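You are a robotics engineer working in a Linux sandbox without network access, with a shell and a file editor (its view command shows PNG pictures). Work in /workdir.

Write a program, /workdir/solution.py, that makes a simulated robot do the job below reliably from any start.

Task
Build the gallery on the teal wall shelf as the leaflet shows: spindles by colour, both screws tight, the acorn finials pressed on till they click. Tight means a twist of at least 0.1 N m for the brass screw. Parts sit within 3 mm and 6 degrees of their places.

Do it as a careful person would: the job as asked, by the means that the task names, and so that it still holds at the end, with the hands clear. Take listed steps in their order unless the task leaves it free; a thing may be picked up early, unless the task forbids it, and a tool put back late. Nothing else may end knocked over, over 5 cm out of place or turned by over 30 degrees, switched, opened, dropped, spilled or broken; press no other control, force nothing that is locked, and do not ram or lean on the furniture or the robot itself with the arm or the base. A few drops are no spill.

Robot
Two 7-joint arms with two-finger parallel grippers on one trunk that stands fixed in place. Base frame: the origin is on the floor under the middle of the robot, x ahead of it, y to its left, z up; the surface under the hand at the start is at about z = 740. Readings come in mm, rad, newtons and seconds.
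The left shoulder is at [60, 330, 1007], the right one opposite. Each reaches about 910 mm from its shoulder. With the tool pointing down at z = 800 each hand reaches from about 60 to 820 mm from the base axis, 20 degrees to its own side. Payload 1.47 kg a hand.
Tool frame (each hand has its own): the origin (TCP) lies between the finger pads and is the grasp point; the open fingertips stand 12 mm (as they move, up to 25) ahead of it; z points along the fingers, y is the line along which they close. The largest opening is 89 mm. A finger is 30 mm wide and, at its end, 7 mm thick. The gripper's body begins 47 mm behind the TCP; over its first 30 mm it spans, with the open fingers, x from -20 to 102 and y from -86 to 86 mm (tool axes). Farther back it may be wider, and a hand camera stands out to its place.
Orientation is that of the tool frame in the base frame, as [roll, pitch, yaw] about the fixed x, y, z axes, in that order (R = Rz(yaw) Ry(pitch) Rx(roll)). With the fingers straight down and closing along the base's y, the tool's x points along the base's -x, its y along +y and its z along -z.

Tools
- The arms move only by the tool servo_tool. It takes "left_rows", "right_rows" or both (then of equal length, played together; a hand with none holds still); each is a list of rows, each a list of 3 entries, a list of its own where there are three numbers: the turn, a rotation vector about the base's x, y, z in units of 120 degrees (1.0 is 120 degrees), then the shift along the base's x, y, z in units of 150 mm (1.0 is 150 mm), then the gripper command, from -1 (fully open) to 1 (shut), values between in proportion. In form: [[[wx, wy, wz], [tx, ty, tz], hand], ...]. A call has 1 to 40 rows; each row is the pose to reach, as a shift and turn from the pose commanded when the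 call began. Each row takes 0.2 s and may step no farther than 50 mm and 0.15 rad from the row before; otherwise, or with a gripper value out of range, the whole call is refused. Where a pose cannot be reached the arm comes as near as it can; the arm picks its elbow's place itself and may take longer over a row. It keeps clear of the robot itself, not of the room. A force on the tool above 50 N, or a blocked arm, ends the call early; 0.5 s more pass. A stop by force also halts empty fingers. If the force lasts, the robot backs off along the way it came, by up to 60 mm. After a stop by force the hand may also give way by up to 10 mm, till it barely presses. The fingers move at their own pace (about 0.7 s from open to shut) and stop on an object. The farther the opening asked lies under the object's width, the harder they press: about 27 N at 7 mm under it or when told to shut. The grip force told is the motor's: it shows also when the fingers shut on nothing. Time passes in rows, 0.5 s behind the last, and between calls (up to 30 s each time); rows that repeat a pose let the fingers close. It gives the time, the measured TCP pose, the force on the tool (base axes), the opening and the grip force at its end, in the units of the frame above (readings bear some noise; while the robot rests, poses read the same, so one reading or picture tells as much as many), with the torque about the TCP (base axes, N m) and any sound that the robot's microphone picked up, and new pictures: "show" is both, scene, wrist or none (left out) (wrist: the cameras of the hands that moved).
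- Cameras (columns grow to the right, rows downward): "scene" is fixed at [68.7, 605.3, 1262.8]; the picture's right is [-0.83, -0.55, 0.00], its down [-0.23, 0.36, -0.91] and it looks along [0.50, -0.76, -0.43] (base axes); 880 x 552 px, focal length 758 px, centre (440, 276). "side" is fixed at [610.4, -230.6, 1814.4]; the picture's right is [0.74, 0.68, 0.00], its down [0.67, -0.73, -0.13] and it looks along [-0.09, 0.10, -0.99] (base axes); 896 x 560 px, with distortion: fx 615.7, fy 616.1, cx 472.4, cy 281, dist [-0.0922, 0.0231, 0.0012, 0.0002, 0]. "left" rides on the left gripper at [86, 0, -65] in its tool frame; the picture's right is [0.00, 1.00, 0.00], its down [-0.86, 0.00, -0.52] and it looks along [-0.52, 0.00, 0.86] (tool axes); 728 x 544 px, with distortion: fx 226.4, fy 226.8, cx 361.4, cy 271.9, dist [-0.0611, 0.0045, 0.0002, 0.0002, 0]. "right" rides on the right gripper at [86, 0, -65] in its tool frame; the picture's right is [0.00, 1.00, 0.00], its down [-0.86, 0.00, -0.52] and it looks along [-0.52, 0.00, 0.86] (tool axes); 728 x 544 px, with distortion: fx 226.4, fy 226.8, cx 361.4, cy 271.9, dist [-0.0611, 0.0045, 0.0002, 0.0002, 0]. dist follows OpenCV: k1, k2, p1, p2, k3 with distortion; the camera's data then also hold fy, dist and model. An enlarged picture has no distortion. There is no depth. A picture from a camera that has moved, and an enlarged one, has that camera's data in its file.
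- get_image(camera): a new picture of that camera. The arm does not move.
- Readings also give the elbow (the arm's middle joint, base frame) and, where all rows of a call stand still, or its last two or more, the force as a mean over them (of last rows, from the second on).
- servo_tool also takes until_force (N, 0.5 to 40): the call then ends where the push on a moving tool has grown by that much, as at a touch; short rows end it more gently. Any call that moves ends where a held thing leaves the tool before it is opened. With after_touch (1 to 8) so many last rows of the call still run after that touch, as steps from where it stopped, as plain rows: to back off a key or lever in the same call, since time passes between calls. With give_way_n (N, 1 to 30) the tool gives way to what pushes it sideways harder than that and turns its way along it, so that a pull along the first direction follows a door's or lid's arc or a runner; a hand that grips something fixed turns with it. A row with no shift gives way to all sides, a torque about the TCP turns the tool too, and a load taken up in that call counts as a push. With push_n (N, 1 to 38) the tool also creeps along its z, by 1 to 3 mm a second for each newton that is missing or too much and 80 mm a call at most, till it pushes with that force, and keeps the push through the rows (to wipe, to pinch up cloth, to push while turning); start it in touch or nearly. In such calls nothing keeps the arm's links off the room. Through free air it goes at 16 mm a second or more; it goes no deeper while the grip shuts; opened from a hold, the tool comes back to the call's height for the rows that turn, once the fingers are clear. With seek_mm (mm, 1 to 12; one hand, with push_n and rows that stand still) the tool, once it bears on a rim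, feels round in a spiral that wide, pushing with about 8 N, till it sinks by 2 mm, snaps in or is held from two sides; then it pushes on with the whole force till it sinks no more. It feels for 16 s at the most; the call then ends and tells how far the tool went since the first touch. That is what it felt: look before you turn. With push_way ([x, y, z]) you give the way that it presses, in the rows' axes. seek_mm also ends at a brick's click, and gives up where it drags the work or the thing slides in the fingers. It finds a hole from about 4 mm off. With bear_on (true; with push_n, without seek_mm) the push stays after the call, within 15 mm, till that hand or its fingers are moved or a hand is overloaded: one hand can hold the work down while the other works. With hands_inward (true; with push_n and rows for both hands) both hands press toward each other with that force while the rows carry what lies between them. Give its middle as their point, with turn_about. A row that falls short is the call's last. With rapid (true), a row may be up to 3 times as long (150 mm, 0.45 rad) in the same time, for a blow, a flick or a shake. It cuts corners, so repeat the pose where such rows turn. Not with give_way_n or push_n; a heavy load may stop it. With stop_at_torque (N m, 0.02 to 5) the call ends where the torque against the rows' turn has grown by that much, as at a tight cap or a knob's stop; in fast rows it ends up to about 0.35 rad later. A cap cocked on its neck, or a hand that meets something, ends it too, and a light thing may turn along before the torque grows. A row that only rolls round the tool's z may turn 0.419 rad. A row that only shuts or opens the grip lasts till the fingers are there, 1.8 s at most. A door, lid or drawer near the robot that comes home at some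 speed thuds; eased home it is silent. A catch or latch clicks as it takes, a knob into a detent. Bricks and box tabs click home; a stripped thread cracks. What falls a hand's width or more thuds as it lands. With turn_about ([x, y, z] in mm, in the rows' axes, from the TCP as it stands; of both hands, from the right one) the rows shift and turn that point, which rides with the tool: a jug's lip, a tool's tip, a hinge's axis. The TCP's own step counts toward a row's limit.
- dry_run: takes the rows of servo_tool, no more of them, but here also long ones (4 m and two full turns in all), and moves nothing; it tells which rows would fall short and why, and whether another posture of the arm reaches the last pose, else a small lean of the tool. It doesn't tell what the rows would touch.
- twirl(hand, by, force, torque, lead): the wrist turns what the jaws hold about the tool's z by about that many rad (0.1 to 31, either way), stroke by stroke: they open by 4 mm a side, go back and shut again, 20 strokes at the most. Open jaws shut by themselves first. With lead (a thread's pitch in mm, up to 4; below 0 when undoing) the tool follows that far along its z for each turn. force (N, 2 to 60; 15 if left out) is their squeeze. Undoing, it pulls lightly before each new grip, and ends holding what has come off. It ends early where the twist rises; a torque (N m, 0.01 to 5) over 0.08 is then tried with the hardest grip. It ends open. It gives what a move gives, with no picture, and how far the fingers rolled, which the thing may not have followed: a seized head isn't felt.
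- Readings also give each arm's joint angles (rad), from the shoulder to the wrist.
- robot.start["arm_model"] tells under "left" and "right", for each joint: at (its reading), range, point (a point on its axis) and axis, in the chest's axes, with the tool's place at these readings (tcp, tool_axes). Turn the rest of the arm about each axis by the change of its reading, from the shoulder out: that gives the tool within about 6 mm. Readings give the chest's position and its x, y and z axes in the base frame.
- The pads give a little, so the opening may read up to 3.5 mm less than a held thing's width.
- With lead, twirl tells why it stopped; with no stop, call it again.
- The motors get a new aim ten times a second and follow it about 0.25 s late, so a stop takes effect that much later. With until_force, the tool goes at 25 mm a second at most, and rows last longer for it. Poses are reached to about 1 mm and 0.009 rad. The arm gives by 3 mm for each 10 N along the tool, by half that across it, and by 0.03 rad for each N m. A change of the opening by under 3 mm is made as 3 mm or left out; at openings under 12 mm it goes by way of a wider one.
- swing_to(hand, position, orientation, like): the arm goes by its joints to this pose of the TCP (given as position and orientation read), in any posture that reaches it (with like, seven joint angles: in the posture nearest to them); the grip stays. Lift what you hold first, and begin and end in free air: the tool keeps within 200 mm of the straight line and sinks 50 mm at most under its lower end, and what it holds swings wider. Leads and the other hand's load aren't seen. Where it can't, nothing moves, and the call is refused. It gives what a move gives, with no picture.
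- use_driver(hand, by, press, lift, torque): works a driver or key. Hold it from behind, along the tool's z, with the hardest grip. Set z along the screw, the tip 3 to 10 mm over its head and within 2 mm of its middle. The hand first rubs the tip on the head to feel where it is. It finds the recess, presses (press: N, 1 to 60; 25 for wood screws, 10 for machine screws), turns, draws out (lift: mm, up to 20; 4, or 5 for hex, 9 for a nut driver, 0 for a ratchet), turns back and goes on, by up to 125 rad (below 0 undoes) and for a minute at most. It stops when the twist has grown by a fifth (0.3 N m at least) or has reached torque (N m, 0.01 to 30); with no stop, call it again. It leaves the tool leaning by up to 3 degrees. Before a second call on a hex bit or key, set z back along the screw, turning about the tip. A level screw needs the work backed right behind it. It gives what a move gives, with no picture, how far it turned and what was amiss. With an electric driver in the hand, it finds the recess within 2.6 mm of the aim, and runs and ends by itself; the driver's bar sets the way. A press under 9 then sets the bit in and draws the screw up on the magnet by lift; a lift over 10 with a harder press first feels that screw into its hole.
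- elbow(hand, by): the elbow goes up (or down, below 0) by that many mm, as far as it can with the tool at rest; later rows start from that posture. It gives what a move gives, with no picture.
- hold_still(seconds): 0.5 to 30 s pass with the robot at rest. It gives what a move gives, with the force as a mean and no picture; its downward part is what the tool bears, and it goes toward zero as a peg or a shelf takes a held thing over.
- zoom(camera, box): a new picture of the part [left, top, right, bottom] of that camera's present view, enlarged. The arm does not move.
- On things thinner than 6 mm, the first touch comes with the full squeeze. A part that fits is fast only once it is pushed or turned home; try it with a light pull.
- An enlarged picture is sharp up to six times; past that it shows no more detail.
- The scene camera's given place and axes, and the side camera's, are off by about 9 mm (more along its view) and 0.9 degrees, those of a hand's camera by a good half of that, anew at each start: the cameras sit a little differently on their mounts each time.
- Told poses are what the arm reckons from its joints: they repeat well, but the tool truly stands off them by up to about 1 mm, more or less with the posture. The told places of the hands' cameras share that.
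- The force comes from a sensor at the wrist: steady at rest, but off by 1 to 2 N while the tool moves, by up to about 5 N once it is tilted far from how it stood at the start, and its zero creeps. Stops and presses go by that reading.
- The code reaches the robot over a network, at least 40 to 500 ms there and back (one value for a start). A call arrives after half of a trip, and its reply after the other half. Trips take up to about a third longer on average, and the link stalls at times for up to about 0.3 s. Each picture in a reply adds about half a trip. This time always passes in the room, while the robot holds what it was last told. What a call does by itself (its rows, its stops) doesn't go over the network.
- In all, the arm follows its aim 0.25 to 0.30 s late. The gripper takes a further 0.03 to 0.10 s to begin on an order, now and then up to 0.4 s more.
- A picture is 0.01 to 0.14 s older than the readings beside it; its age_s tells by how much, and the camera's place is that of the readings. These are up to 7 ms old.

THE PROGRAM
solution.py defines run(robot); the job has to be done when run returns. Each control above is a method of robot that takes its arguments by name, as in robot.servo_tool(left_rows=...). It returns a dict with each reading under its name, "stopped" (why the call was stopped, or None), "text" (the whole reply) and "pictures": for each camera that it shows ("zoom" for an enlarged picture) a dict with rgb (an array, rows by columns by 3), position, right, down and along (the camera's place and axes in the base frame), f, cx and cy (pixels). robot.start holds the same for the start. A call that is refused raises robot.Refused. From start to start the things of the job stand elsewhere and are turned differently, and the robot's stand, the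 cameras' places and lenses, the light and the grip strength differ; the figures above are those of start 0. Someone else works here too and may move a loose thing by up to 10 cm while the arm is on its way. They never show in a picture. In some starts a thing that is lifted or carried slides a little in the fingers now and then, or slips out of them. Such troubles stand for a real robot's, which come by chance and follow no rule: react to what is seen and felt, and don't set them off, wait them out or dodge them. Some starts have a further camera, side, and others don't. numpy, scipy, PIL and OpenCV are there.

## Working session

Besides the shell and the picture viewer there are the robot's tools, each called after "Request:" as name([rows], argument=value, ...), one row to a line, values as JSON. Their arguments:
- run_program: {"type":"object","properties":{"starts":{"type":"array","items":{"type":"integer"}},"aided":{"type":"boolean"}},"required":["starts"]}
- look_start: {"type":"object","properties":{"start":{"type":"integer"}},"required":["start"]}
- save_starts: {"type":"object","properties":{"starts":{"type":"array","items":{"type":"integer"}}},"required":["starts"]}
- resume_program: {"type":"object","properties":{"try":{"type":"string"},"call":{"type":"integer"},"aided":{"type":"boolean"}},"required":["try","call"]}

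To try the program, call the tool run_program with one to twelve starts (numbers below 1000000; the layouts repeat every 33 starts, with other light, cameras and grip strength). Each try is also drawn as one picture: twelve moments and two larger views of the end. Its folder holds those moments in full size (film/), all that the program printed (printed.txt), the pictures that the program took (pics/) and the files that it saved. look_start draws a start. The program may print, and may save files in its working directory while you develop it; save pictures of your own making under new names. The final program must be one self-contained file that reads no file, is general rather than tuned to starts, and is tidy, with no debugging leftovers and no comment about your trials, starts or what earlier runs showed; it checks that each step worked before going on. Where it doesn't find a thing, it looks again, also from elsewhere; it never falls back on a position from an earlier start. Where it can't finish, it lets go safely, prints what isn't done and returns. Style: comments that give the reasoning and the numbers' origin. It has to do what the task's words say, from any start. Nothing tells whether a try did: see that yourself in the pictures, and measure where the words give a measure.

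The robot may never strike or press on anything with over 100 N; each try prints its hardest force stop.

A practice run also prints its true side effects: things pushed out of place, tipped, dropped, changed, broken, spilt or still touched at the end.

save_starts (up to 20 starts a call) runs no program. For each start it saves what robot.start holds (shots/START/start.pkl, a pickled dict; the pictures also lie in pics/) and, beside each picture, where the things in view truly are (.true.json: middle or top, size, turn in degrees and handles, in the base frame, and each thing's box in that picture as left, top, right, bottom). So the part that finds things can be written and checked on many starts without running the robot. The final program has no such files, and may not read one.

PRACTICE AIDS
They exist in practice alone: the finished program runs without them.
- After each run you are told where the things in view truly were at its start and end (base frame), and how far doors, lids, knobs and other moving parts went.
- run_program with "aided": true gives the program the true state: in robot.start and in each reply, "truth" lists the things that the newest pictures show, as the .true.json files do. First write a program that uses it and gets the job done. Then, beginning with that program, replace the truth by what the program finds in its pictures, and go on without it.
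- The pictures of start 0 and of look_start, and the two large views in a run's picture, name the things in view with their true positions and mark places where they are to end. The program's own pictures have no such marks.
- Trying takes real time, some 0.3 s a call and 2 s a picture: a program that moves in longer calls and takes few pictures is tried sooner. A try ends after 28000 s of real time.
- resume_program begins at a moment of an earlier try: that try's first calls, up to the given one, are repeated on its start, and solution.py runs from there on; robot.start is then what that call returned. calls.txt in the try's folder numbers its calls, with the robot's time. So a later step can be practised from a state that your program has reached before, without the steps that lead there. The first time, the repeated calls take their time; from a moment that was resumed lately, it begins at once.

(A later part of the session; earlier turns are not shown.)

```bash
cd /workdir; for r in runs/030_*; do echo == $r; grep -aE "twist|TWIST|swung|drawn out|tip at|CROSS" $r/log.txt | cut -c1-150 | head -60; done 2>&1 | head -330
```

```text
== runs/030_start113
[669 1119.2] CROSS -17.39044666667738 
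[676 1125.1] CROSS -18.09406894062625 
[679 1130.2] tip at [ 0.22  0.46 -2.03]
[681 1134.8] swung None [ 1.06 -1.36 -2.93]
[682 1136.9] twist [-0.04 -0.08  0.46] [-0.9 -1.7  4.9]
[683 1137.9] swung None [ 1.14 -1.   -2.93]
[684 1140.0] twist [ 0.   -0.13  0.22] [-0.3 -1.9  4.2]
[686 1144.8] drawn out 0.19999999999999996
[687 1146.0] TWIST 0.2342857142857143 
[694 1154.1] CROSS -35.85037631663376 
[704 1166.6] CROSS -23.26518275301626 
[707 1172.5] tip at [-0.49  0.45 -1.82]
[709 1177.2] swung stopped in row 13 (right hand): the torque grew by the amount asked; the commanded pose is now the measured one [ 0.51  0.75 -2.88]
[710 1179.3] twist [ 0.15 -0.09  0.17] [ 0.3 -1.  -0.7]
[711 1180.5] swung None [ 0.53  0.95 -2.83]
[712 1182.6] twist [-0.04 -0.19  0.43] [ 0.8 -2.4  3.7]
[713 1183.6] swung None [ 0.58  1.22 -2.89]
[714 1185.7] twist [ 0.13 -0.2   0.17] [ 0.8 -1.2  3.4]
[716 1190.5] drawn out -0.7000000000000001
[717 1191.7] TWIST 0.24 
== runs/030_start61
[692 1221.5] CROSS -32.89444692549372 
[699 1229.5] CROSS -32.29449195802772 
[702 1235.0] tip at [ 0.56 -0.11 -2.31]
[704 1240.4] swung None [ 0.49 -0.47 -3.46]
[705 1242.5] twist [-0.06  0.11  0.29] [-1.8  0.   6.6]
[706 1243.6] swung None [ 0.16 -0.08 -3.49]
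[707 1245.7] twist [0.06 0.04 0.06] [-1.4  0.8  6.4]
[709 1250.6] drawn out 0.5
[710 1251.9] TWIST 0.2114285714285714 
[717 1259.7] CROSS -37.097628971882244 
[725 1268.8] CROSS -34.45500142426668 
[728 1274.3] tip at [ 0.02 -0.34 -2.23]
[730 1279.1] swung None [ 0.81 -0.1  -3.36]
[731 1281.2] twist [-0.08 -0.21  0.05] [-0.2  0.2  4.1]
[732 1282.2] swung None [ 0.37  0.22 -2.93]
[733 1284.4] twist [ 0.11 -0.27 -0.21] [-0.1  1.5  3.6]
[735 1289.3] drawn out 0.30000000000000004
[736 1290.6] TWIST 0.2671428571428571 
== runs/030_start64
[733 1444.6] CROSS -6.598622055236386 
[740 1452.7] CROSS -3.6981730238234927 
[743 1458.9] tip at [ 0.14  0.47 -2.6 ]
[745 1463.6] swung None [ 1.37  0.81 -3.42]
[746 1465.9] twist [ 0.29 -0.16  0.26] [-1.3 -1.   2.8]
[747 1467.2] swung None [ 1.35  0.69 -3.29]
[748 1469.5] twist [ 0.45 -0.2   0.04] [-0.8 -0.1  3.4]
[750 1474.8] drawn out -0.10000000000000009
[751 1476.2] TWIST 0.2142857142857143 
[758 1484.8] CROSS -1.0170228838570676 
[765 1492.8] CROSS -1.1353291857374674 
[768 1499.0] tip at [-0.35  0.56 -2.77]
[770 1503.7] swung None [ 0.58  0.76 -3.6 ]
[771 1506.0] twist [ 0.42 -0.19  0.29] [-0.8 -0.2  2. ]
[772 1507.2] swung None [ 0.41  0.72 -3.76]
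[773 1509.5] twist [ 0.34 -0.18 -0.01] [-0.7 -0.8  1.7]
[775 1514.7] drawn out -0.5
[776 1516.3] TWIST 0.3028571428571428 
== runs/030_start67
[721 1604.2] CROSS -41.4303677255355 
[728 1614.5] CROSS -40.975790849889 
[731 1621.2] tip at [-0.    0.34 -2.34]
[733 1626.1] swung None [ 0.84 -0.25 -3.27]
[734 1628.5] twist [-0.13  0.08  0.04] [ 0.8 -0.9  3.8]
[735 1629.9] swung None [ 0.72 -0.23 -3.04]
[736 1632.3] twist [-0.14 -0.01 -0.18] [ 1.2 -0.9  4. ]
[738 1637.7] drawn out 0.5
[739 1639.2] TWIST 0.22428571428571428 
[746 1649.7] CROSS -1.238771859194629 
[755 1662.3] CROSS -3.5385286033065446 
[758 1669.0] tip at [ 0.09  0.48 -2.84]
[760 1674.1] swung None [ 0.71  0.6  -2.83]
[761 1676.5] twist [-0.24 -0.28  0.15] [ 0.3 -0.7  2.6]
[762 1677.8] swung None [ 0.77  0.74 -2.73]
[763 1680.2] twist [-0.13 -0.3  -0.05] [ 0.9 -0.4  3.4]
[765 1685.7] drawn out 0.40000000000000036
[766 1687.3] TWIST 0.194 
== runs/030_start68
[682 1418.7] CROSS -38.850637397838206 
[689 1428.2] CROSS -40.05026541602432 
[692 1435.3] tip at [ 0.3  -0.16 -2.31]
[694 1440.4] swung None [ 0.53 -0.83 -3.18]
[695 1442.7] twist [-0.46  0.07  0.06] [ 0.5 -0.6  3.2]
[696 1443.9] swung None [ 1.36 -0.56 -3.08]
[697 1446.2] twist [-0.39  0.08 -0.24] [0.6 0.4 3.6]
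[699 1451.4] drawn out -1.2
[700 1452.8] TWIST 0.30857142857142855 
[707 1461.5] CROSS -11.91283165064762 
[715 1474.8] CROSS -9.59926457662329 
[718 1481.1] tip at [ 0.24  0.41 -2.47]
[720 1486.5] swung None [ 1.06  0.19 -3.34]
[721 1488.8] twist [-0.13  0.01  0.21] [0.  0.6 4.1]
[722 1490.0] swung None [ 1.48  0.56 -3.18]
[723 1492.3] twist [-0.06  0.07 -0.05] [0.  0.9 4. ]
[725 1497.6] drawn out 0.19999999999999996
[726 1499.0] TWIST 0.26857142857142857 
== runs/030_start74
[706 1276.6] CROSS 44.3724041035128 
[714 1285.2] CROSS -33.73192221645506 
[717 1290.2] tip at [-0.09 -0.29 -2.15]
[719 1295.7] swung None [ 1.26 -0.72 -3.23]
[720 1297.8] twist [-0.1   0.03  0.24] [-1.1 -0.2  5.6]
[721 1298.8] swung None [ 1.65 -0.34 -3.13]
[722 1300.8] twist [-0.08 -0.02 -0.05] [-0.6  0.   5.1]
[724 1305.6] drawn out -0.6000000000000001
[725 1306.8] TWIST 0.27999999999999997 
[733 1315.8] CROSS 2.1673856427814493 
[740 1322.2] CROSS -8.08743708486613 
[743 1327.3] tip at [-0.13 -0.2  -1.89]
[745 1331.5] swung None [ 1.22  0.49 -2.29]
[746 1333.5] twist [-0.02  0.   -0.12] [-1.   0.4  4.7]
[747 1334.6] swung None [ 0.87  0.91 -2.25]
[748 1336.6] twist [-0.02 -0.04 -0.15] [-0.9  0.5  4.6]
[750 1341.4] drawn out 0.09999999999999998
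[751 1342.6] TWIST 0.032857142857142856 
[758 1349.5] CROSS 41.47205813218645 
[768 1363.9] CROSS -19.54796471512506 
[771 1369.1] tip at [-0.29  0.36 -2.47]
[773 1374.9] swung None [ 0.98  0.53 -3.28]
[774 1377.0] twist [-0.02 -0.02  0.27] [-0.5  0.3  3.9]
[775 1378.0] swung None [ 1.1   0.64 -3.08]
[776 1380.1] twist [ 0.01  0.09 -0.02] [-1.   0.4  4.4]
[778 1385.7] drawn out -0.6000000000000001
[779 1386.9] TWIST 0.2814285714285715 
== runs/030_start76
[727 1416.5] CROSS 20.345946434842624 
[735 1426.9] CROSS 26.62407001404972 
[738 1432.8] tip at [ 0.09 -0.37 -2.68]
[740 1438.1] swung None [ 0.92 -0.92 -3.17]
[741 1440.3] twist [-0.04  0.19  0.27] [ 0.1 -0.4  6. ]
[742 1442.0] swung None [ 1.29 -0.39 -2.97]
[743 1444.3] twist [-0.03  0.1  -0.01] [ 0.7 -0.3  5.9]
[745 1449.3] drawn out 0.5
[746 1450.7] TWIST 0.2914285714285715 
[755 1462.2] CROSS -10.76258057838332 
[765 1474.4] CROSS -11.811204829845252 
[768 1480.2] tip at [ 0.56  0.43 -1.6 ]
[770 1485.1] swung None [ 1.85  0.51 -2.93]
[771 1487.4] twist [0.03 0.04 0.35] [ 1.6 -0.9  3.5]
[772 1488.6] swung None [ 1.31  0.6  -2.69]
[773 1491.0] twist [0.04 0.06 0.1 ] [ 1.2 -0.6  3.8]
[775 1496.2] drawn out 0.09999999999999998
[776 1497.5] TWIST 0.25999999999999995 
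== runs/030_start83
== runs/030_start84
[681 1157.4] CROSS -13.592054160810557 
[688 1164.8] CROSS -26.76801484394929 
[691 1170.1] tip at [ 0.22  0.22 -2.27]
[693 1173.8] swung None [ 1.07  1.32 -3.24]
[694 1175.9] twist [ 0.25 -0.24 -0.17] [-0.4  1.2  3.6]
[695 1176.9] swung None [ 0.92  1.19 -3.22]
[696 1179.0] twist [ 0.2  -0.11 -0.3 ] [-1.2  1.2  3.7]
[698 1183.8] drawn out -0.9000000000000001
[699 1185.1] TWIST 0.15999999999999998 
[731 1240.4] CROSS -24.20954095885806 
[738 1246.8] CROSS -21.80394147341949 
[741 1252.2] tip at [-0.19  1.29 -1.88]
[743 1256.5] swung None [ 0.7   0.83 -2.78]
[744 1258.6] twist [ 0.14 -0.16  0.17] [-0.8  0.8  3.7]
[745 1259.7] swung None [ 1.58  1.   -2.92]
[746 1261.8] twist [ 0.11 -0.17  0.1 ] [-1.1  1.2  4.5]
[748 1266.7] drawn out 0.09999999999999998
[749 1268.0] TWIST 0.05000000000000001 
[756 1274.8] CROSS -31.54657474689304 
[764 1287.6] CROSS -9.956629039852986 
[767 1292.9] tip at [-0.14  2.22 -1.87]
[769 1297.2] swung None [ 0.3   1.56 -2.97]
[770 1299.3] twist [ 0.22 -0.14 -0.11] [-1.   1.3  3. ]
[771 1300.4] swung None [ 0.61  1.43 -3.07]
[772 1302.6] twist [ 0.13 -0.11 -0.14] [-1.3  0.8  3.7]
[774 1307.4] drawn out 0.29999999999999993
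[775 1308.6] TWIST 0.030000000000000013 
[782 1317.3] CROSS -0.6580222797824297 
[792 1335.0] CROSS -27.220527166162814 
[796 1341.2] tip at [ 0.51  1.71 -2.05]
[798 1345.5] swung None [-0.18  1.67 -2.17]
[799 1347.6] twist [ 0.   -0.14  0.05] [-1.1  0.2  4.5]
[800 1348.6] swung None [ 0.72  1.47 -2.21]
[801 1350.7] twist [ 0.1  -0.09  0.08] [-1.6  0.6  5.2]
[803 1356.3] drawn out 0.10000000000000009
[804 1357.6] TWIST -0.057142857142857134 
[811 1365.3] CROSS -30.564833562608566 
[819 1378.5] CROSS -6.924157564454529 
[822 1383.9] tip at [ 0.06  2.15 -2.32]
[824 1388.2] swung None [ 0.42  0.92 -3.46]
[825 1390.3] twist [ 0.08 -0.08 -0.12] [-1.4  0.3  4. ]
[826 1391.3] swung None [-0.71  1.23 -3.61]
[827 1393.4] twist [ 0.11 -0.17 -0.11] [-0.6  0.6  3.8]
[829 1398.3] drawn out -0.4
[830 1399.5] TWIST -0.012857142857142853 
[840 1412.5] CROSS -18.648311740267275 
[848 1419.5] CROSS -36.16069755539249 
[851 1425.0] tip at [ 0.06  1.59 -2.4 ]
[853 1429.2] swung None [ 0.36  1.56 -2.53]
[854 1431.3] twist [ 0.03 -0.13  0.1 ] [-1.1  0.4  4.7]
[855 1432.3] swung None [ 0.66  1.27 -2.55]
[856 1434.5] twist [ 0.08 -0.12  0.1 ] [-1.2  0.7  4.7]
[858 1439.4] drawn out -0.10000000000000009
[859 1440.6] TWIST -0.011428571428571425 
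[866 1447.4] CROSS -38.127393785226246 
== runs/030_start85
[677 1144.5] CROSS -7.397894829075973 
[684 1152.1] CROSS -8.26425442622259 
[687 1157.2] tip at [ 0.28  0.42 -1.7 ]
[689 1162.3] swung None [ 1.04  0.2  -2.68]
[690 1164.3] twist [-0.09  0.09  0.1 ] [-1.3  0.1  6.2]
[691 1165.4] swung None [ 0.91  0.31 -2.7 ]
[692 1167.5] twist [ 0.11  0.03 -0.16] [-1.2  1.2  5.5]
[694 1172.3] drawn out -0.8
[695 1173.5] TWIST 0.2714285714285714 
[702 1181.9] CROSS -8.270816514303023 
[710 1195.2] CROSS -7.709919224395893 
[713 1200.3] tip at [ 0.37  0.33 -1.64]
[715 1205.4] swung None [ 0.74  0.77 -2.82]
[716 1207.5] twist [-0.03  0.    0.35] [-0.8 -0.6  4.4]
[717 1208.6] swung None [ 1.01  0.57 -2.52]
[718 1210.7] twist [-0.01 -0.09  0.09] [-0.4 -0.3  4.4]
[720 1215.5] drawn out -0.40000000000000013
[721 1216.7] TWIST 0.24857142857142858 
== runs/030_start90
[706 1359.0] CROSS -35.20778610629721 
[713 1367.0] CROSS 35.10721227627816 
[716 1372.5] tip at [ 1.2  -0.08 -1.98]
[718 1377.3] swung None [ 1.02 -0.44 -3.13]
[719 1379.5] twist [-0.1   0.01  0.2 ] [ 0.3 -0.7  4.7]
[720 1380.5] swung None [ 0.99 -0.6  -3.23]
[721 1382.7] twist [-0.08 -0.08  0.04] [ 0.4 -0.8  4.2]
[723 1387.6] drawn out 0.30000000000000004
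[724 1388.9] TWIST 0.1542857142857143 
[734 1403.5] CROSS -5.940775111099496 
[744 1418.9] CROSS -7.1923476876472225 
[747 1424.5] tip at [ 0.27  0.09 -2.06]
[749 1429.2] swung None [ 0.97  0.42 -2.88]
[750 1431.3] twist [-0.04 -0.05  0.24] [-0.5  0.   3.7]
[751 1432.4] swung None [ 0.87  0.34 -2.88]
[752 1434.6] twist [-0.04 -0.18 -0.05] [0.2 0.6 3.3]
[754 1439.5] drawn out 0.3999999999999999
[755 1440.9] TWIST 0.27428571428571424 
== runs/030_start93
[815 1706.7] CROSS 18.122681904712497 
[825 1722.2] CROSS 13.520957561716292 
[828 1729.6] tip at [-0.08  0.08 -1.4 ]
[830 1734.9] swung None [ 0.89 -0.05 -2.34]
[831 1737.3] twist [-0.09 -0.16  0.28] [-0.7 -0.9  3.6]
[832 1738.6] swung None [ 0.83  0.17 -2.38]
[833 1741.1] twist [ 0.07 -0.19  0.06] [ 0.1 -0.1  3.6]
[835 1746.7] drawn out -0.6000000000000001
[836 1749.0] TWIST 0.24000000000000005 
[846 1762.0] CROSS 7.033872749666316 
[856 1776.3] CROSS 6.2666417703134645 
[859 1783.8] tip at [-0.24  0.05 -2.39]
[861 1789.4] swung None [ 1.1   0.41 -2.23]
[862 1791.8] twist [-0.16 -0.23  0.32] [-0.3 -0.8  2.9]
[863 1793.2] swung None [ 0.82  0.56 -2.22]
[864 1795.6] twist [ 0.01 -0.33  0.05] [0.4 0.  2.5]
[866 1801.0] drawn out 0.10000000000000009
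[867 1802.6] TWIST 0.28571428571428575 
```

```bash
cd /workdir; cat src/d_arm.py
```

```text
# ---------------------------------------------------------------------------------------------
# The arms
# ---------------------------------------------------------------------------------------------

# The links with all joints at 0 and the joints' ranges, from robot.start["arm_model"].
UPPER_ARM, FOREARM, WRIST = np.array([[52.5, 0, 293.0], [-77.5, 0, 342.5], [-76.0, 0, 246.8]])
JOINT_LOW = np.array([-3.054, -2.024, -3.054, -0.052, -3.054, -1.658, -3.054])
JOINT_HIGH = np.array([3.054, 2.059, 3.054, 3.159, 3.054, 3.106, 3.054])
STRETCHED = np.arctan2(52.5, 293.0) + np.arctan2(77.5, 342.5)  # the elbow joint with the arm straight
FULL_OPENING = 88.8
TRUNK = box((-200, 130), (-270, 270), (0, 1100))
LEVER = 400.0  # a shift by this much weighs like a turn by one radian


class Mount:
    """One hand's calibration: its camera's error, the arm's against the other arm, and the colour gains."""

    def __init__(self, gains):
        self.correction, self.offset, self.gains = np.eye(4), np.zeros(3), gains


_hand_points = {}


def hand_points(opening):
    """Points all over the hand (tool frame), and the gap that each is to keep from other things.

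    The finger plates must work right down on a surface, so they are modelled closely, round corners
    and all; the rest is known less well and keeps more room.
    """
    key = round(opening)
    if key not in _hand_points:
        plates, links = finger_solids(opening)
        fine = plates.skin(4.1)
        corner = np.array([FINGER_HALF_WIDTH, finger_tip(opening)]) - FINGER_CORNER
        beyond = np.stack([np.abs(fine[:, 0]), fine[:, 2]], 1) - corner
        sharp = (beyond > 0).all(1)
        fine[sharp, 0] -= 0.3 * FINGER_CORNER * np.sign(fine[sharp, 0])
        fine[sharp, 2] -= 0.3 * FINGER_CORNER
        groups = [(fine, 0.0), (links.skin(8), 2.0), (HAND_BODY.skin(14), 5.0)]
        _hand_points[key] = (np.concatenate([g for g, _ in groups]),
                             np.concatenate([np.full(len(g), gap) for g, gap in groups]))
    return _hand_points[key]


def hand_room(pose, opening, solids):
    """How much room the hand has at this pose, beyond the gaps it should keep."""
    points, gaps = hand_points(opening)
    near = solids.near(apply(pose, (20, 0, -90)), 190)
    return float((near.distance(apply(pose, points)) - gaps).min())


class Arm:
    """One arm: its kinematics, its moves and its camera. Poses are in the frame common to both arms."""

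    def __init__(self, robot, name):
        self.robot, self.name = robot, name
        self.side = 1 if name == "left" else -1
        self.shoulder = np.array(robot.start["arm_model"][name]["point"][0]) + robot.start["chest position"]
        self.lens = robot.start["pictures"][name]
        self.mount = Mount(white_balance(self.lens["rgb"]))
        self.reading = self.reply = robot.start
        self.aim = self.told_pose  # the pose last commanded, from which servo rows count
        self.grip = FULL_OPENING  # the opening last commanded
        self.load = np.zeros((0, 3))  # points of what the hand holds, in the tool frame
        self.camera = inverse(self.told_pose) @ camera_pose(self.lens)
        self.clicks = 0  # how many have been heard during this arm's moves
        self.tried, self.snags = [], []  # the tool's poses in the errand under way, and in those that went wrong

    # ----- readings

    def value(self, what):
        return np.array(self.reading[f"{self.name}_{what}"], float)

    @property
    def told_pose(self):
        return frame(Rotation.from_euler("xyz", self.value("orientation")).as_matrix(), self.value("position"))

    @property
    def pose(self):
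        return shifted(self.told_pose, self.mount.offset)

    @property
    def joints(self):
        return self.value("joint angles")

    @property
    def opening(self):
        return float(self.value("gripper_width"))

    # ----- kinematics

    def forward(self, q):
        """The tool's pose at these joint angles, and the places of elbow and wrist."""
        s = -self.side
        upper = rz(s * q[0]) @ ry(q[1]) @ rz(s * q[2])
        fore = upper @ ry(q[3])
        last = fore @ rz(s * q[4]) @ ry(q[5])
        elbow = self.shoulder + self.mount.offset + upper @ UPPER_ARM
        wrist = elbow + fore @ FOREARM
        return frame(last @ rz(s * q[6] + np.pi), wrist + last @ WRIST), elbow, wrist

    def jacobian(self, q):
        """The tool's pose, and for each joint (columns) the tool's shift in levers and its turn."""
        pose, elbow, wrist = self.forward(q)
        links = itertools.accumulate((ry(a) if i % 2 else rz(-self.side * a) for i, a in enumerate(q)), np.matmul)
        axes = np.array([link[:, 1] if i % 2 else -self.side * link[:, 2] for i, link in enumerate(links)])
        points = np.repeat([self.shoulder + self.mount.offset, elbow, wrist, pose[:3, 3]], (3, 1, 2, 1), 0)
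        return pose, np.vstack([np.cross(axes, pose[:3, 3] - points).T / LEVER, axes.T])

    def postures(self, pose):
        """Joint angles that reach the pose, in closed form for each of many angles of the last joint."""
        s = -self.side
        q7 = np.linspace(JOINT_LOW[6], JOINT_HIGH[6], 120)
        last = pose[:3, :3] @ rz(-np.pi - s * q7)
        reach = pose[:3, 3] - last @ WRIST - self.shoulder - self.mount.offset
        a, b = np.linalg.norm(UPPER_ARM), np.linalg.norm(FOREARM)
        bend = ((reach ** 2).sum(1) - a * a - b * b) / (2 * a * b)
        q4 = np.arccos(np.clip(bend, -1, 1)) + STRETCHED
        seen = ry(-q4) @ UPPER_ARM + FOREARM  # shoulder to wrist, in the forearm's frame
        # The forearm lies square to joint 6, at a known angle to the line from shoulder to wrist.
        hinge = last[:, :, 1]
        flat = reach - hinge * (reach * hinge).sum(1, keepdims=True)
        cos = seen[:, 2] / np.linalg.norm(flat, axis=1)
        ok = (np.abs(bend) < 1) & (np.abs(cos) < 1)
        q4, q7, last, reach, seen, hinge, flat, cos = (v[ok] for v in (q4, q7, last, reach, seen, hinge, flat, cos))
        found = []
        for swivel in (1, -1):
            z = unit(flat) * cos[:, None] + swivel * np.cross(hinge, unit(flat)) * np.sqrt(1 - cos ** 2)[:, None]
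            x = (reach - seen[:, 2:] * z) / seen[:, :1]
            fore = np.stack([x, np.cross(z, x), z], -1)
            upper, wrist = fore @ ry(-q4), fore.transpose(0, 2, 1) @ last
            q5, q6 = np.arctan2(-wrist[:, 0, 1], wrist[:, 1, 1]), np.arctan2(-wrist[:, 2, 0], wrist[:, 2, 2])
            for lean in (1, -1):
                q1 = np.arctan2(lean * upper[:, 1, 2], lean * upper[:, 0, 2])
                q2 = lean * np.arccos(np.clip(upper[:, 2, 2], -1, 1))
                q3 = np.arctan2(lean * upper[:, 2, 1], -lean * upper[:, 2, 0])
                found.append(np.stack([s * q1, q2, s * q3, q4, s * q5, q6, q7], 1))
        found = np.concatenate(found)
        return found[((found > JOINT_LOW + 0.06) & (found < JOINT_HIGH - 0.06)).all(1)]

    @staticmethod
    def strain(q):
        """How awkward postures are: elbow swung out or low, arm stretched or folded, joints near their ends."""
        q = np.atleast_2d(q)
        ends = np.maximum(0.35 - np.minimum(q - JOINT_LOW, JOINT_HIGH - q), 0).sum(1)
        return (0.6 * np.abs(q[:, 2]) + 0.25 * np.abs(q[:, 4]) + 0.5 * np.maximum(np.abs(q[:, 0]) - 1.0, 0) + 6 * ends
                + 4 * np.maximum(STRETCHED + 0.5 - q[:, 3], 0) + 0.5 * np.maximum(1.9 - q[:, 3], 0)
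                + 3 * np.maximum(-0.5 - q[:, 5], 0))

    def posture(self, pose, near=None, pull=0.15):
        """The easiest posture for the pose and its cost; `pull` is the price of a radian away from `near`."""
        q = self.postures(pose)
        if not len(q):
            return None, np.inf
        cost = self.strain(q)
        if near is not None:
            cost = cost + pull * np.linalg.norm(q - near, axis=1)
        return q[cost.argmin()], float(cost.min())

    def link_room(self, q, solids):
        """The room about the forearm (55 mm in radius) and the wrist (85); none if the hand's camera is in the way."""
        pose, elbow, wrist = self.forward(q)
        share = np.linspace(0, 1, 9)[:, None]
        forearm = elbow + share * (wrist - elbow)
        points = np.vstack([forearm, wrist + share[::2] * (apply(pose, (0, 0, -230)) - wrist)])
        room = float(min(solids.distance(points).min() - 55, solids.distance(wrist[None])[0] - 85))
        return room if np.linalg.norm(forearm - apply(pose, (94, 0, -79)), axis=1).min() > 75 else min(room, 0)

    # ----- moves

    def call(self, control, **arguments):
        try:
            self.reply = getattr(self.robot, control)(**arguments)
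        except self.robot.Refused as refusal:
            raise Refusal(f"{control} was refused: {refusal}") from None
        self.reading = {**self.reading, **self.reply}
        self.clicks += any(sound in str(self.reply.get("heard")) for sound in ("snap", "click"))
        if len(self.load) and self.opening < 3:  # no part is that thin
            self.load, self.aim = np.zeros((0, 3)), self.told_pose
            raise Trouble(f"a part has slipped out of the {self.name} hand")
        return self.reply

    def servo(self, poses, **options):
        """Leads the tool through the poses, one a row; tells whether something ended the call early."""
        rows = []
        for pose in poses:
            told = shifted(pose, -self.mount.offset)
            rows.append([(turn_between(self.aim, told) / (120 * DEG)).tolist(),
                         ((told[:3, 3] - self.aim[:3, 3]) / 150).tolist(), 1 - 2 * self.grip / FULL_OPENING])
        stopped = self.call("servo_tool", **{f"{self.name}_rows": rows}, **options)["stopped"]
        self.aim = self.told_pose if stopped or "push_n" in options else told
        return bool(stopped)

    @property
    def aimed(self):
        return shifted(self.aim, self.mount.offset)

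    def line(self, goal, step=35.0, **options):
        """A straight move with `step` mm a row; tells whether it was ended early."""
        start = self.aimed
        count = np.ceil(max(np.linalg.norm(goal[:3, 3] - start[:3, 3]) / step,
                            np.linalg.norm(turn_between(start, goal)) / 0.13, 1))
        count = int(min(count, 40))
        return self.servo([blend(start, goal, (i + 1) / count) for i in range(count)], **options)

    def reach(self, goal, step=35.0):
        """A straight move as far as the arm gets; tells whether it arrived."""
        for _ in range(2):
            if self.line(goal, step):
                break
            if np.linalg.norm(self.pose[:3, 3] - goal[:3, 3]) + 100 * np.linalg.norm(turn_between(self.pose, goal)) < 4:
                return True
            self.aim = self.told_pose
        return False

    def move(self, goal, step=35.0):
        """A straight move that has to arrive."""
        if not self.reach(goal, step):
            raise Trouble(f"the {self.name} hand did not arrive: {self.reply['stopped'] or 'out of reach'}")

    def rise(self, height, step=15.0):
        self.move(shifted(self.aimed, height * UP), step)

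    def press(self, force):
        """Bears down with that force for three seconds, and eases off; the arm gives too much to press by distance."""
        for rows, push in ((15, force), (10, 4)):
            self.servo([self.aimed] * rows, push_n=push, push_way=[0, 0, -1])

        self.grip = float(np.clip(opening, 0, FULL_OPENING))
        self.servo([self.aimed])

    def swing(self, q, splits=3):
        """A move by the joints. The robot turns down some long ones, which then go in halves."""
        told = shifted(self.forward(q)[0], -self.mount.offset)
        try:
            self.call("swing_to", hand=self.name, position=told[:3, 3].tolist(), like=q.tolist(),
                      orientation=Rotation.from_matrix(told[:3, :3]).as_euler("xyz").tolist())
        except Refusal:
            if not splits:
                raise
            self.swing((self.joints + q) / 2, splits - 1)
            return self.swing(q, splits - 1)
        self.aim = self.told_pose if self.reply["stopped"] else told
        if self.reply["stopped"]:
            raise Trouble(f"the {self.name} arm was stopped: {self.reply['stopped']}")

    def go_over(self, pose, q, solids, **options):
        """Travels to a pose that lies a little above the one for which posture q was planned."""
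        q = self.posture(pose, q, pull=2)[0]
        if q is None:
            raise Trouble(f"the {self.name} hand cannot get there")
        self.travel(pose, q, solids, **options)

    def room(self, pose, solids):
        """The room of the hand and of its load at this pose."""
        opening, solids = self.opening if len(self.load) else self.grip, solids + TRUNK
        return min(hand_room(pose, opening, solids), float(solids.distance(apply(pose, self.load)).min(initial=1e4)))

    def line_is_clear(self, start, goal, solids, margin):
        """Whether a straight move keeps the margin, or at least the room that its tighter end has."""
        count = int(max(np.linalg.norm(goal[:3, 3] - start[:3, 3]) / 12,
                        np.linalg.norm(turn_between(start, goal)) / 0.1)) + 2
        rooms = [self.room(blend(start, goal, share), solids) for share in np.linspace(0, 1, count)]
        return min(rooms) >= min(margin, rooms[0] - 0.5, rooms[-1] - 0.5)

    def trace(self, start, goal, q):
        """The postures along a straight move from posture q, or None if the arm cannot make it.

        The robot leads the tool with the least motion of the joints, and so does this.
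        """
        count = int(max(np.linalg.norm(goal[:3, 3] - start[:3, 3]) / 30,
                        np.linalg.norm(turn_between(start, goal)) / 0.15)) + 2
        path = [q]
        for share in np.linspace(0, 1, count)[1:]:
            target = blend(start, goal, share)
            for _ in range(8):
                pose, jacobian = self.jacobian(q)
                error = np.r_[(target[:3, 3] - pose[:3, 3]) / LEVER, turn_between(pose, target)]
                if np.linalg.norm(error) < 0.002:
                    break
                q = q + jacobian.T @ np.linalg.solve(jacobian @ jacobian.T + 3e-4 * np.eye(6), error)
                q = np.clip(q, JOINT_LOW + 0.04, JOINT_HIGH - 0.04)
            else:
                return None
            if np.abs(q - path[-1]).max() > 0.7:  # too near a singular posture
                return None
            path.append(q)
        return path

    def follow(self, start, goal, q):
        path = self.trace(start, goal, q)
        return None if path is None else path[-1]

    def raised(self, pose, q, level):
        """The pose lifted to that level or as near as a straight move gets, drawn in as far as reach demands."""
        inward = unit((self.shoulder - pose[:3, 3]) * (1, 1, 0))
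        for lift, draw in itertools.product(np.arange(level - pose[2, 3], 0, -30), (0, 20, 45, 80)):
            high = shifted(pose, lift * UP + draw * inward)
            q_high = self.follow(pose, high, q)
            if q_high is not None and (q_high[3] > min(STRETCHED + 0.25, q[3]) or draw == 80):
                return high, q_high
        return pose, q

    def swings(self, q_start, q_end):
        """Postures along a joint move, so close that swing_to's own limits leave each leg as it is."""
        path = np.array([self.forward(q)[0][:3, 3] for q in np.linspace(q_start, q_end, 9)])
        bulge = np.linalg.norm(path - np.linspace(path[0], path[-1], 9), axis=1).max()
        if bulge < 120 and path[:, 2].min() > min(path[0, 2], path[-1, 2]) - 30:
            return [q_end]
        middle = (q_start + q_end) / 2
        return self.swings(q_start, middle) + self.swings(middle, q_end)

    def detours(self, q_start, q_end):
        """Easy postures high over the way between two others, the least roundabout first."""
        a, b = (self.forward(q)[0][:3, 3] for q in (q_start, q_end))
        found = []
        for share, yaw in itertools.product((0, 0.5, 1), np.arange(8) * 45 * DEG):
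            place = np.r_[(0.7 * (a + share * (b - a)) + 0.3 * (self.shoulder + 350 * EX))[:2], 1020]
            found.append(self.posture(frame(tool_axes(yaw), place), (q_start + q_end) / 2, pull=0.5)[0])
        return sorted((q for q in found if q is not None),
                      key=lambda q: np.linalg.norm(q - q_start) + np.linalg.norm(q - q_end))

    def travel(self, goal, q_goal, solids, margin=14.0, insist=False):
        """Goes to a pose in free air by the lowest way: up, across in a line or by the joints, and down.

        A line may end in another posture than the one given, if that is about as easy and as clear, and none insists.
        """
        def line_serves(a, b, q, q_wanted):
            path = self.trace(a, b, q)
            if path is None or np.abs(np.diff(path, axis=0)).max() > 0.4:
                return False
            easy = (not insist and self.strain(path[-1])[0] < self.strain(q_wanted)[0] + 0.5
                    and self.link_room(path[-1], solids) > min(self.link_room(q_wanted, solids) - 10, 50))
            return ((easy or np.abs(path[-1] - q_wanted).max() < 0.25)
                    and all(self.link_room(q, solids) > 0 for q in path[1:])
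                    and self.line_is_clear(a, b, solids, margin))

        def swing_serves(a, b):
            return all(self.room(self.forward(q)[0], solids) > margin and self.link_room(q, solids) > 0
                       for q in np.linspace(a, b, int(np.abs(b - a).max() / 0.05) + 3))

        def ways():
            """Each way's high start and high end, and the postures to swing through between them."""
            ends = []
            for level in min(start[2, 3], goal[2, 3]) + np.array([0, 25, 50, 80, 110, 150, 200, 260]):
                (up, q_up), (over, q_over) = self.raised(start, q_start, level), self.raised(goal, q_goal, level)
                if (min(self.room(up, solids), self.room(over, solids)) >= margin
                        and self.line_is_clear(start, up, solids, 4) and self.line_is_clear(over, goal, solids, 4)):
                    ends.append((up, q_up, over, q_over))
                    if line_serves(up, over, q_up, q_over):
                        yield up, over, []
                    if swing_serves(q_up, q_over):
                        yield up, over, self.swings(q_up, q_over)
            for up, q_up, over, q_over in ends[::-2]:
                for via in self.detours(q_up, q_over):
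                    if swing_serves(q_up, via) and swing_serves(via, q_over):
                        yield up, over, self.swings(q_up, via) + self.swings(via, q_over)
            raise Trouble(f"no free way for the {self.name} hand")

        start, q_start = self.aimed, self.joints
        if np.linalg.norm(goal[:3, 3] - start[:3, 3]) < 200 and line_serves(start, goal, q_start, q_goal):
            return self.move(goal)
        up, over, postures = next(ways())
        if up is not start:
            self.move(up)
        for q in postures:
            self.swing(q)
        if not postures:
            self.move(over)
        if over is not goal:
            self.move(goal)

    # ----- the camera

    def eye_pose(self, pose):
        return pose @ self.camera @ self.mount.correction

    def look(self, points):
        """An enlarged picture that takes in these points, as far as the camera's field allows.

        The camera's place is reckoned from the tool's, which is read once the arm has settled. The
        place told with the picture has an offset of its own, which would not turn with the hand.
        """
        self.call("hold_still", seconds=0.5)
        local = apply(inverse(self.eye_pose(self.pose)), points)
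        flat = np.clip(local[:, :2] / np.maximum(local[:, 2:], 1), -1.8, 1.8)
        square = (flat ** 2).sum(1, keepdims=True)
        k1, k2 = self.lens["dist"][:2] if self.lens.get("dist") is not None else (0, 0)
        pixels = flat * (1 + k1 * square + k2 * square ** 2) * self.lens["f"] + (self.lens["cx"], self.lens["cy"])
        size = np.array(self.lens["rgb"].shape[1::-1], float)
        low, high = np.clip(pixels.min(0), 0, size), np.clip(pixels.max(0), 0, size)
        half = size / 2 * np.clip(1.1 * ((high - low) / size).max(), 1 / 6, 1)  # six times is the last sharp step
        middle = np.clip((low + high) / 2, half, size - half)
        reply = self.call("zoom", camera=self.name, box=np.r_[middle - half, middle + half].tolist())
        return View(reply["pictures"]["zoom"], self)

    def look_at(self, centre, radius):
        return self.look(centre + radius * np.vstack([self.eye_pose(self.pose)[:3, :2].T * s for s in (1, -1)]))

    def lookout(self, eye, target, solids, yaws=np.arange(24) * 15 * DEG, near=None):
        """The easiest pose, and posture, that has the camera at `eye` and the target clear of the fingers."""
        options = []
        for yaw, off_axis in itertools.product(yaws, (12 * DEG, 0.0, 24 * DEG)):
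            # The fingers come into the picture 10 degrees below its middle, so the target goes above that.
            along = unit(target - eye)
            right = unit(np.cross(along, -(rz(yaw) @ EX)) * -1)
            camera = frame(np.stack([right, np.cross(along, right), along], 1) @ turn(-off_axis * EX), eye)
            pose = camera @ inverse(self.camera @ self.mount.correction)
            q, cost = self.posture(pose, self.joints if near is None else near, pull=0.35)
            if q is not None:
                options.append((cost + 2 * abs(off_axis - 12 * DEG), pose, q))
        for _, pose, q in sorted(options, key=rating):
            if self.room(pose, solids) > 15 and self.link_room(q, solids) > 0:
                return pose, q
        return None, None

    def look_from_above(self, target, height, solids, **options):
        """Brings the camera over the target, or as nearly so as the arm can."""
        inward = unit((self.shoulder - target) * (1, 1, 0))
        for lean, rise in itertools.product((0, 0.15, 0.3, 0.5), (1, 1.3)):
            pose, q = self.lookout(target + rise * height * (UP + lean * inward), target, solids, **options)
            if pose is not None:
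                return self.travel(pose, q, solids)
        raise Trouble(f"the {self.name} camera cannot get over that place")

    def park(self, solids):
        """Out to its own side, clear of the other arm and of the work."""
        pose = frame(tool_axes(self.side * 60 * DEG), self.shoulder + (230, self.side * 290, 20))
        if np.linalg.norm(self.pose[:3, 3] - pose[:3, 3]) > 30:
            self.travel(pose, self.posture(pose)[0], solids)
```

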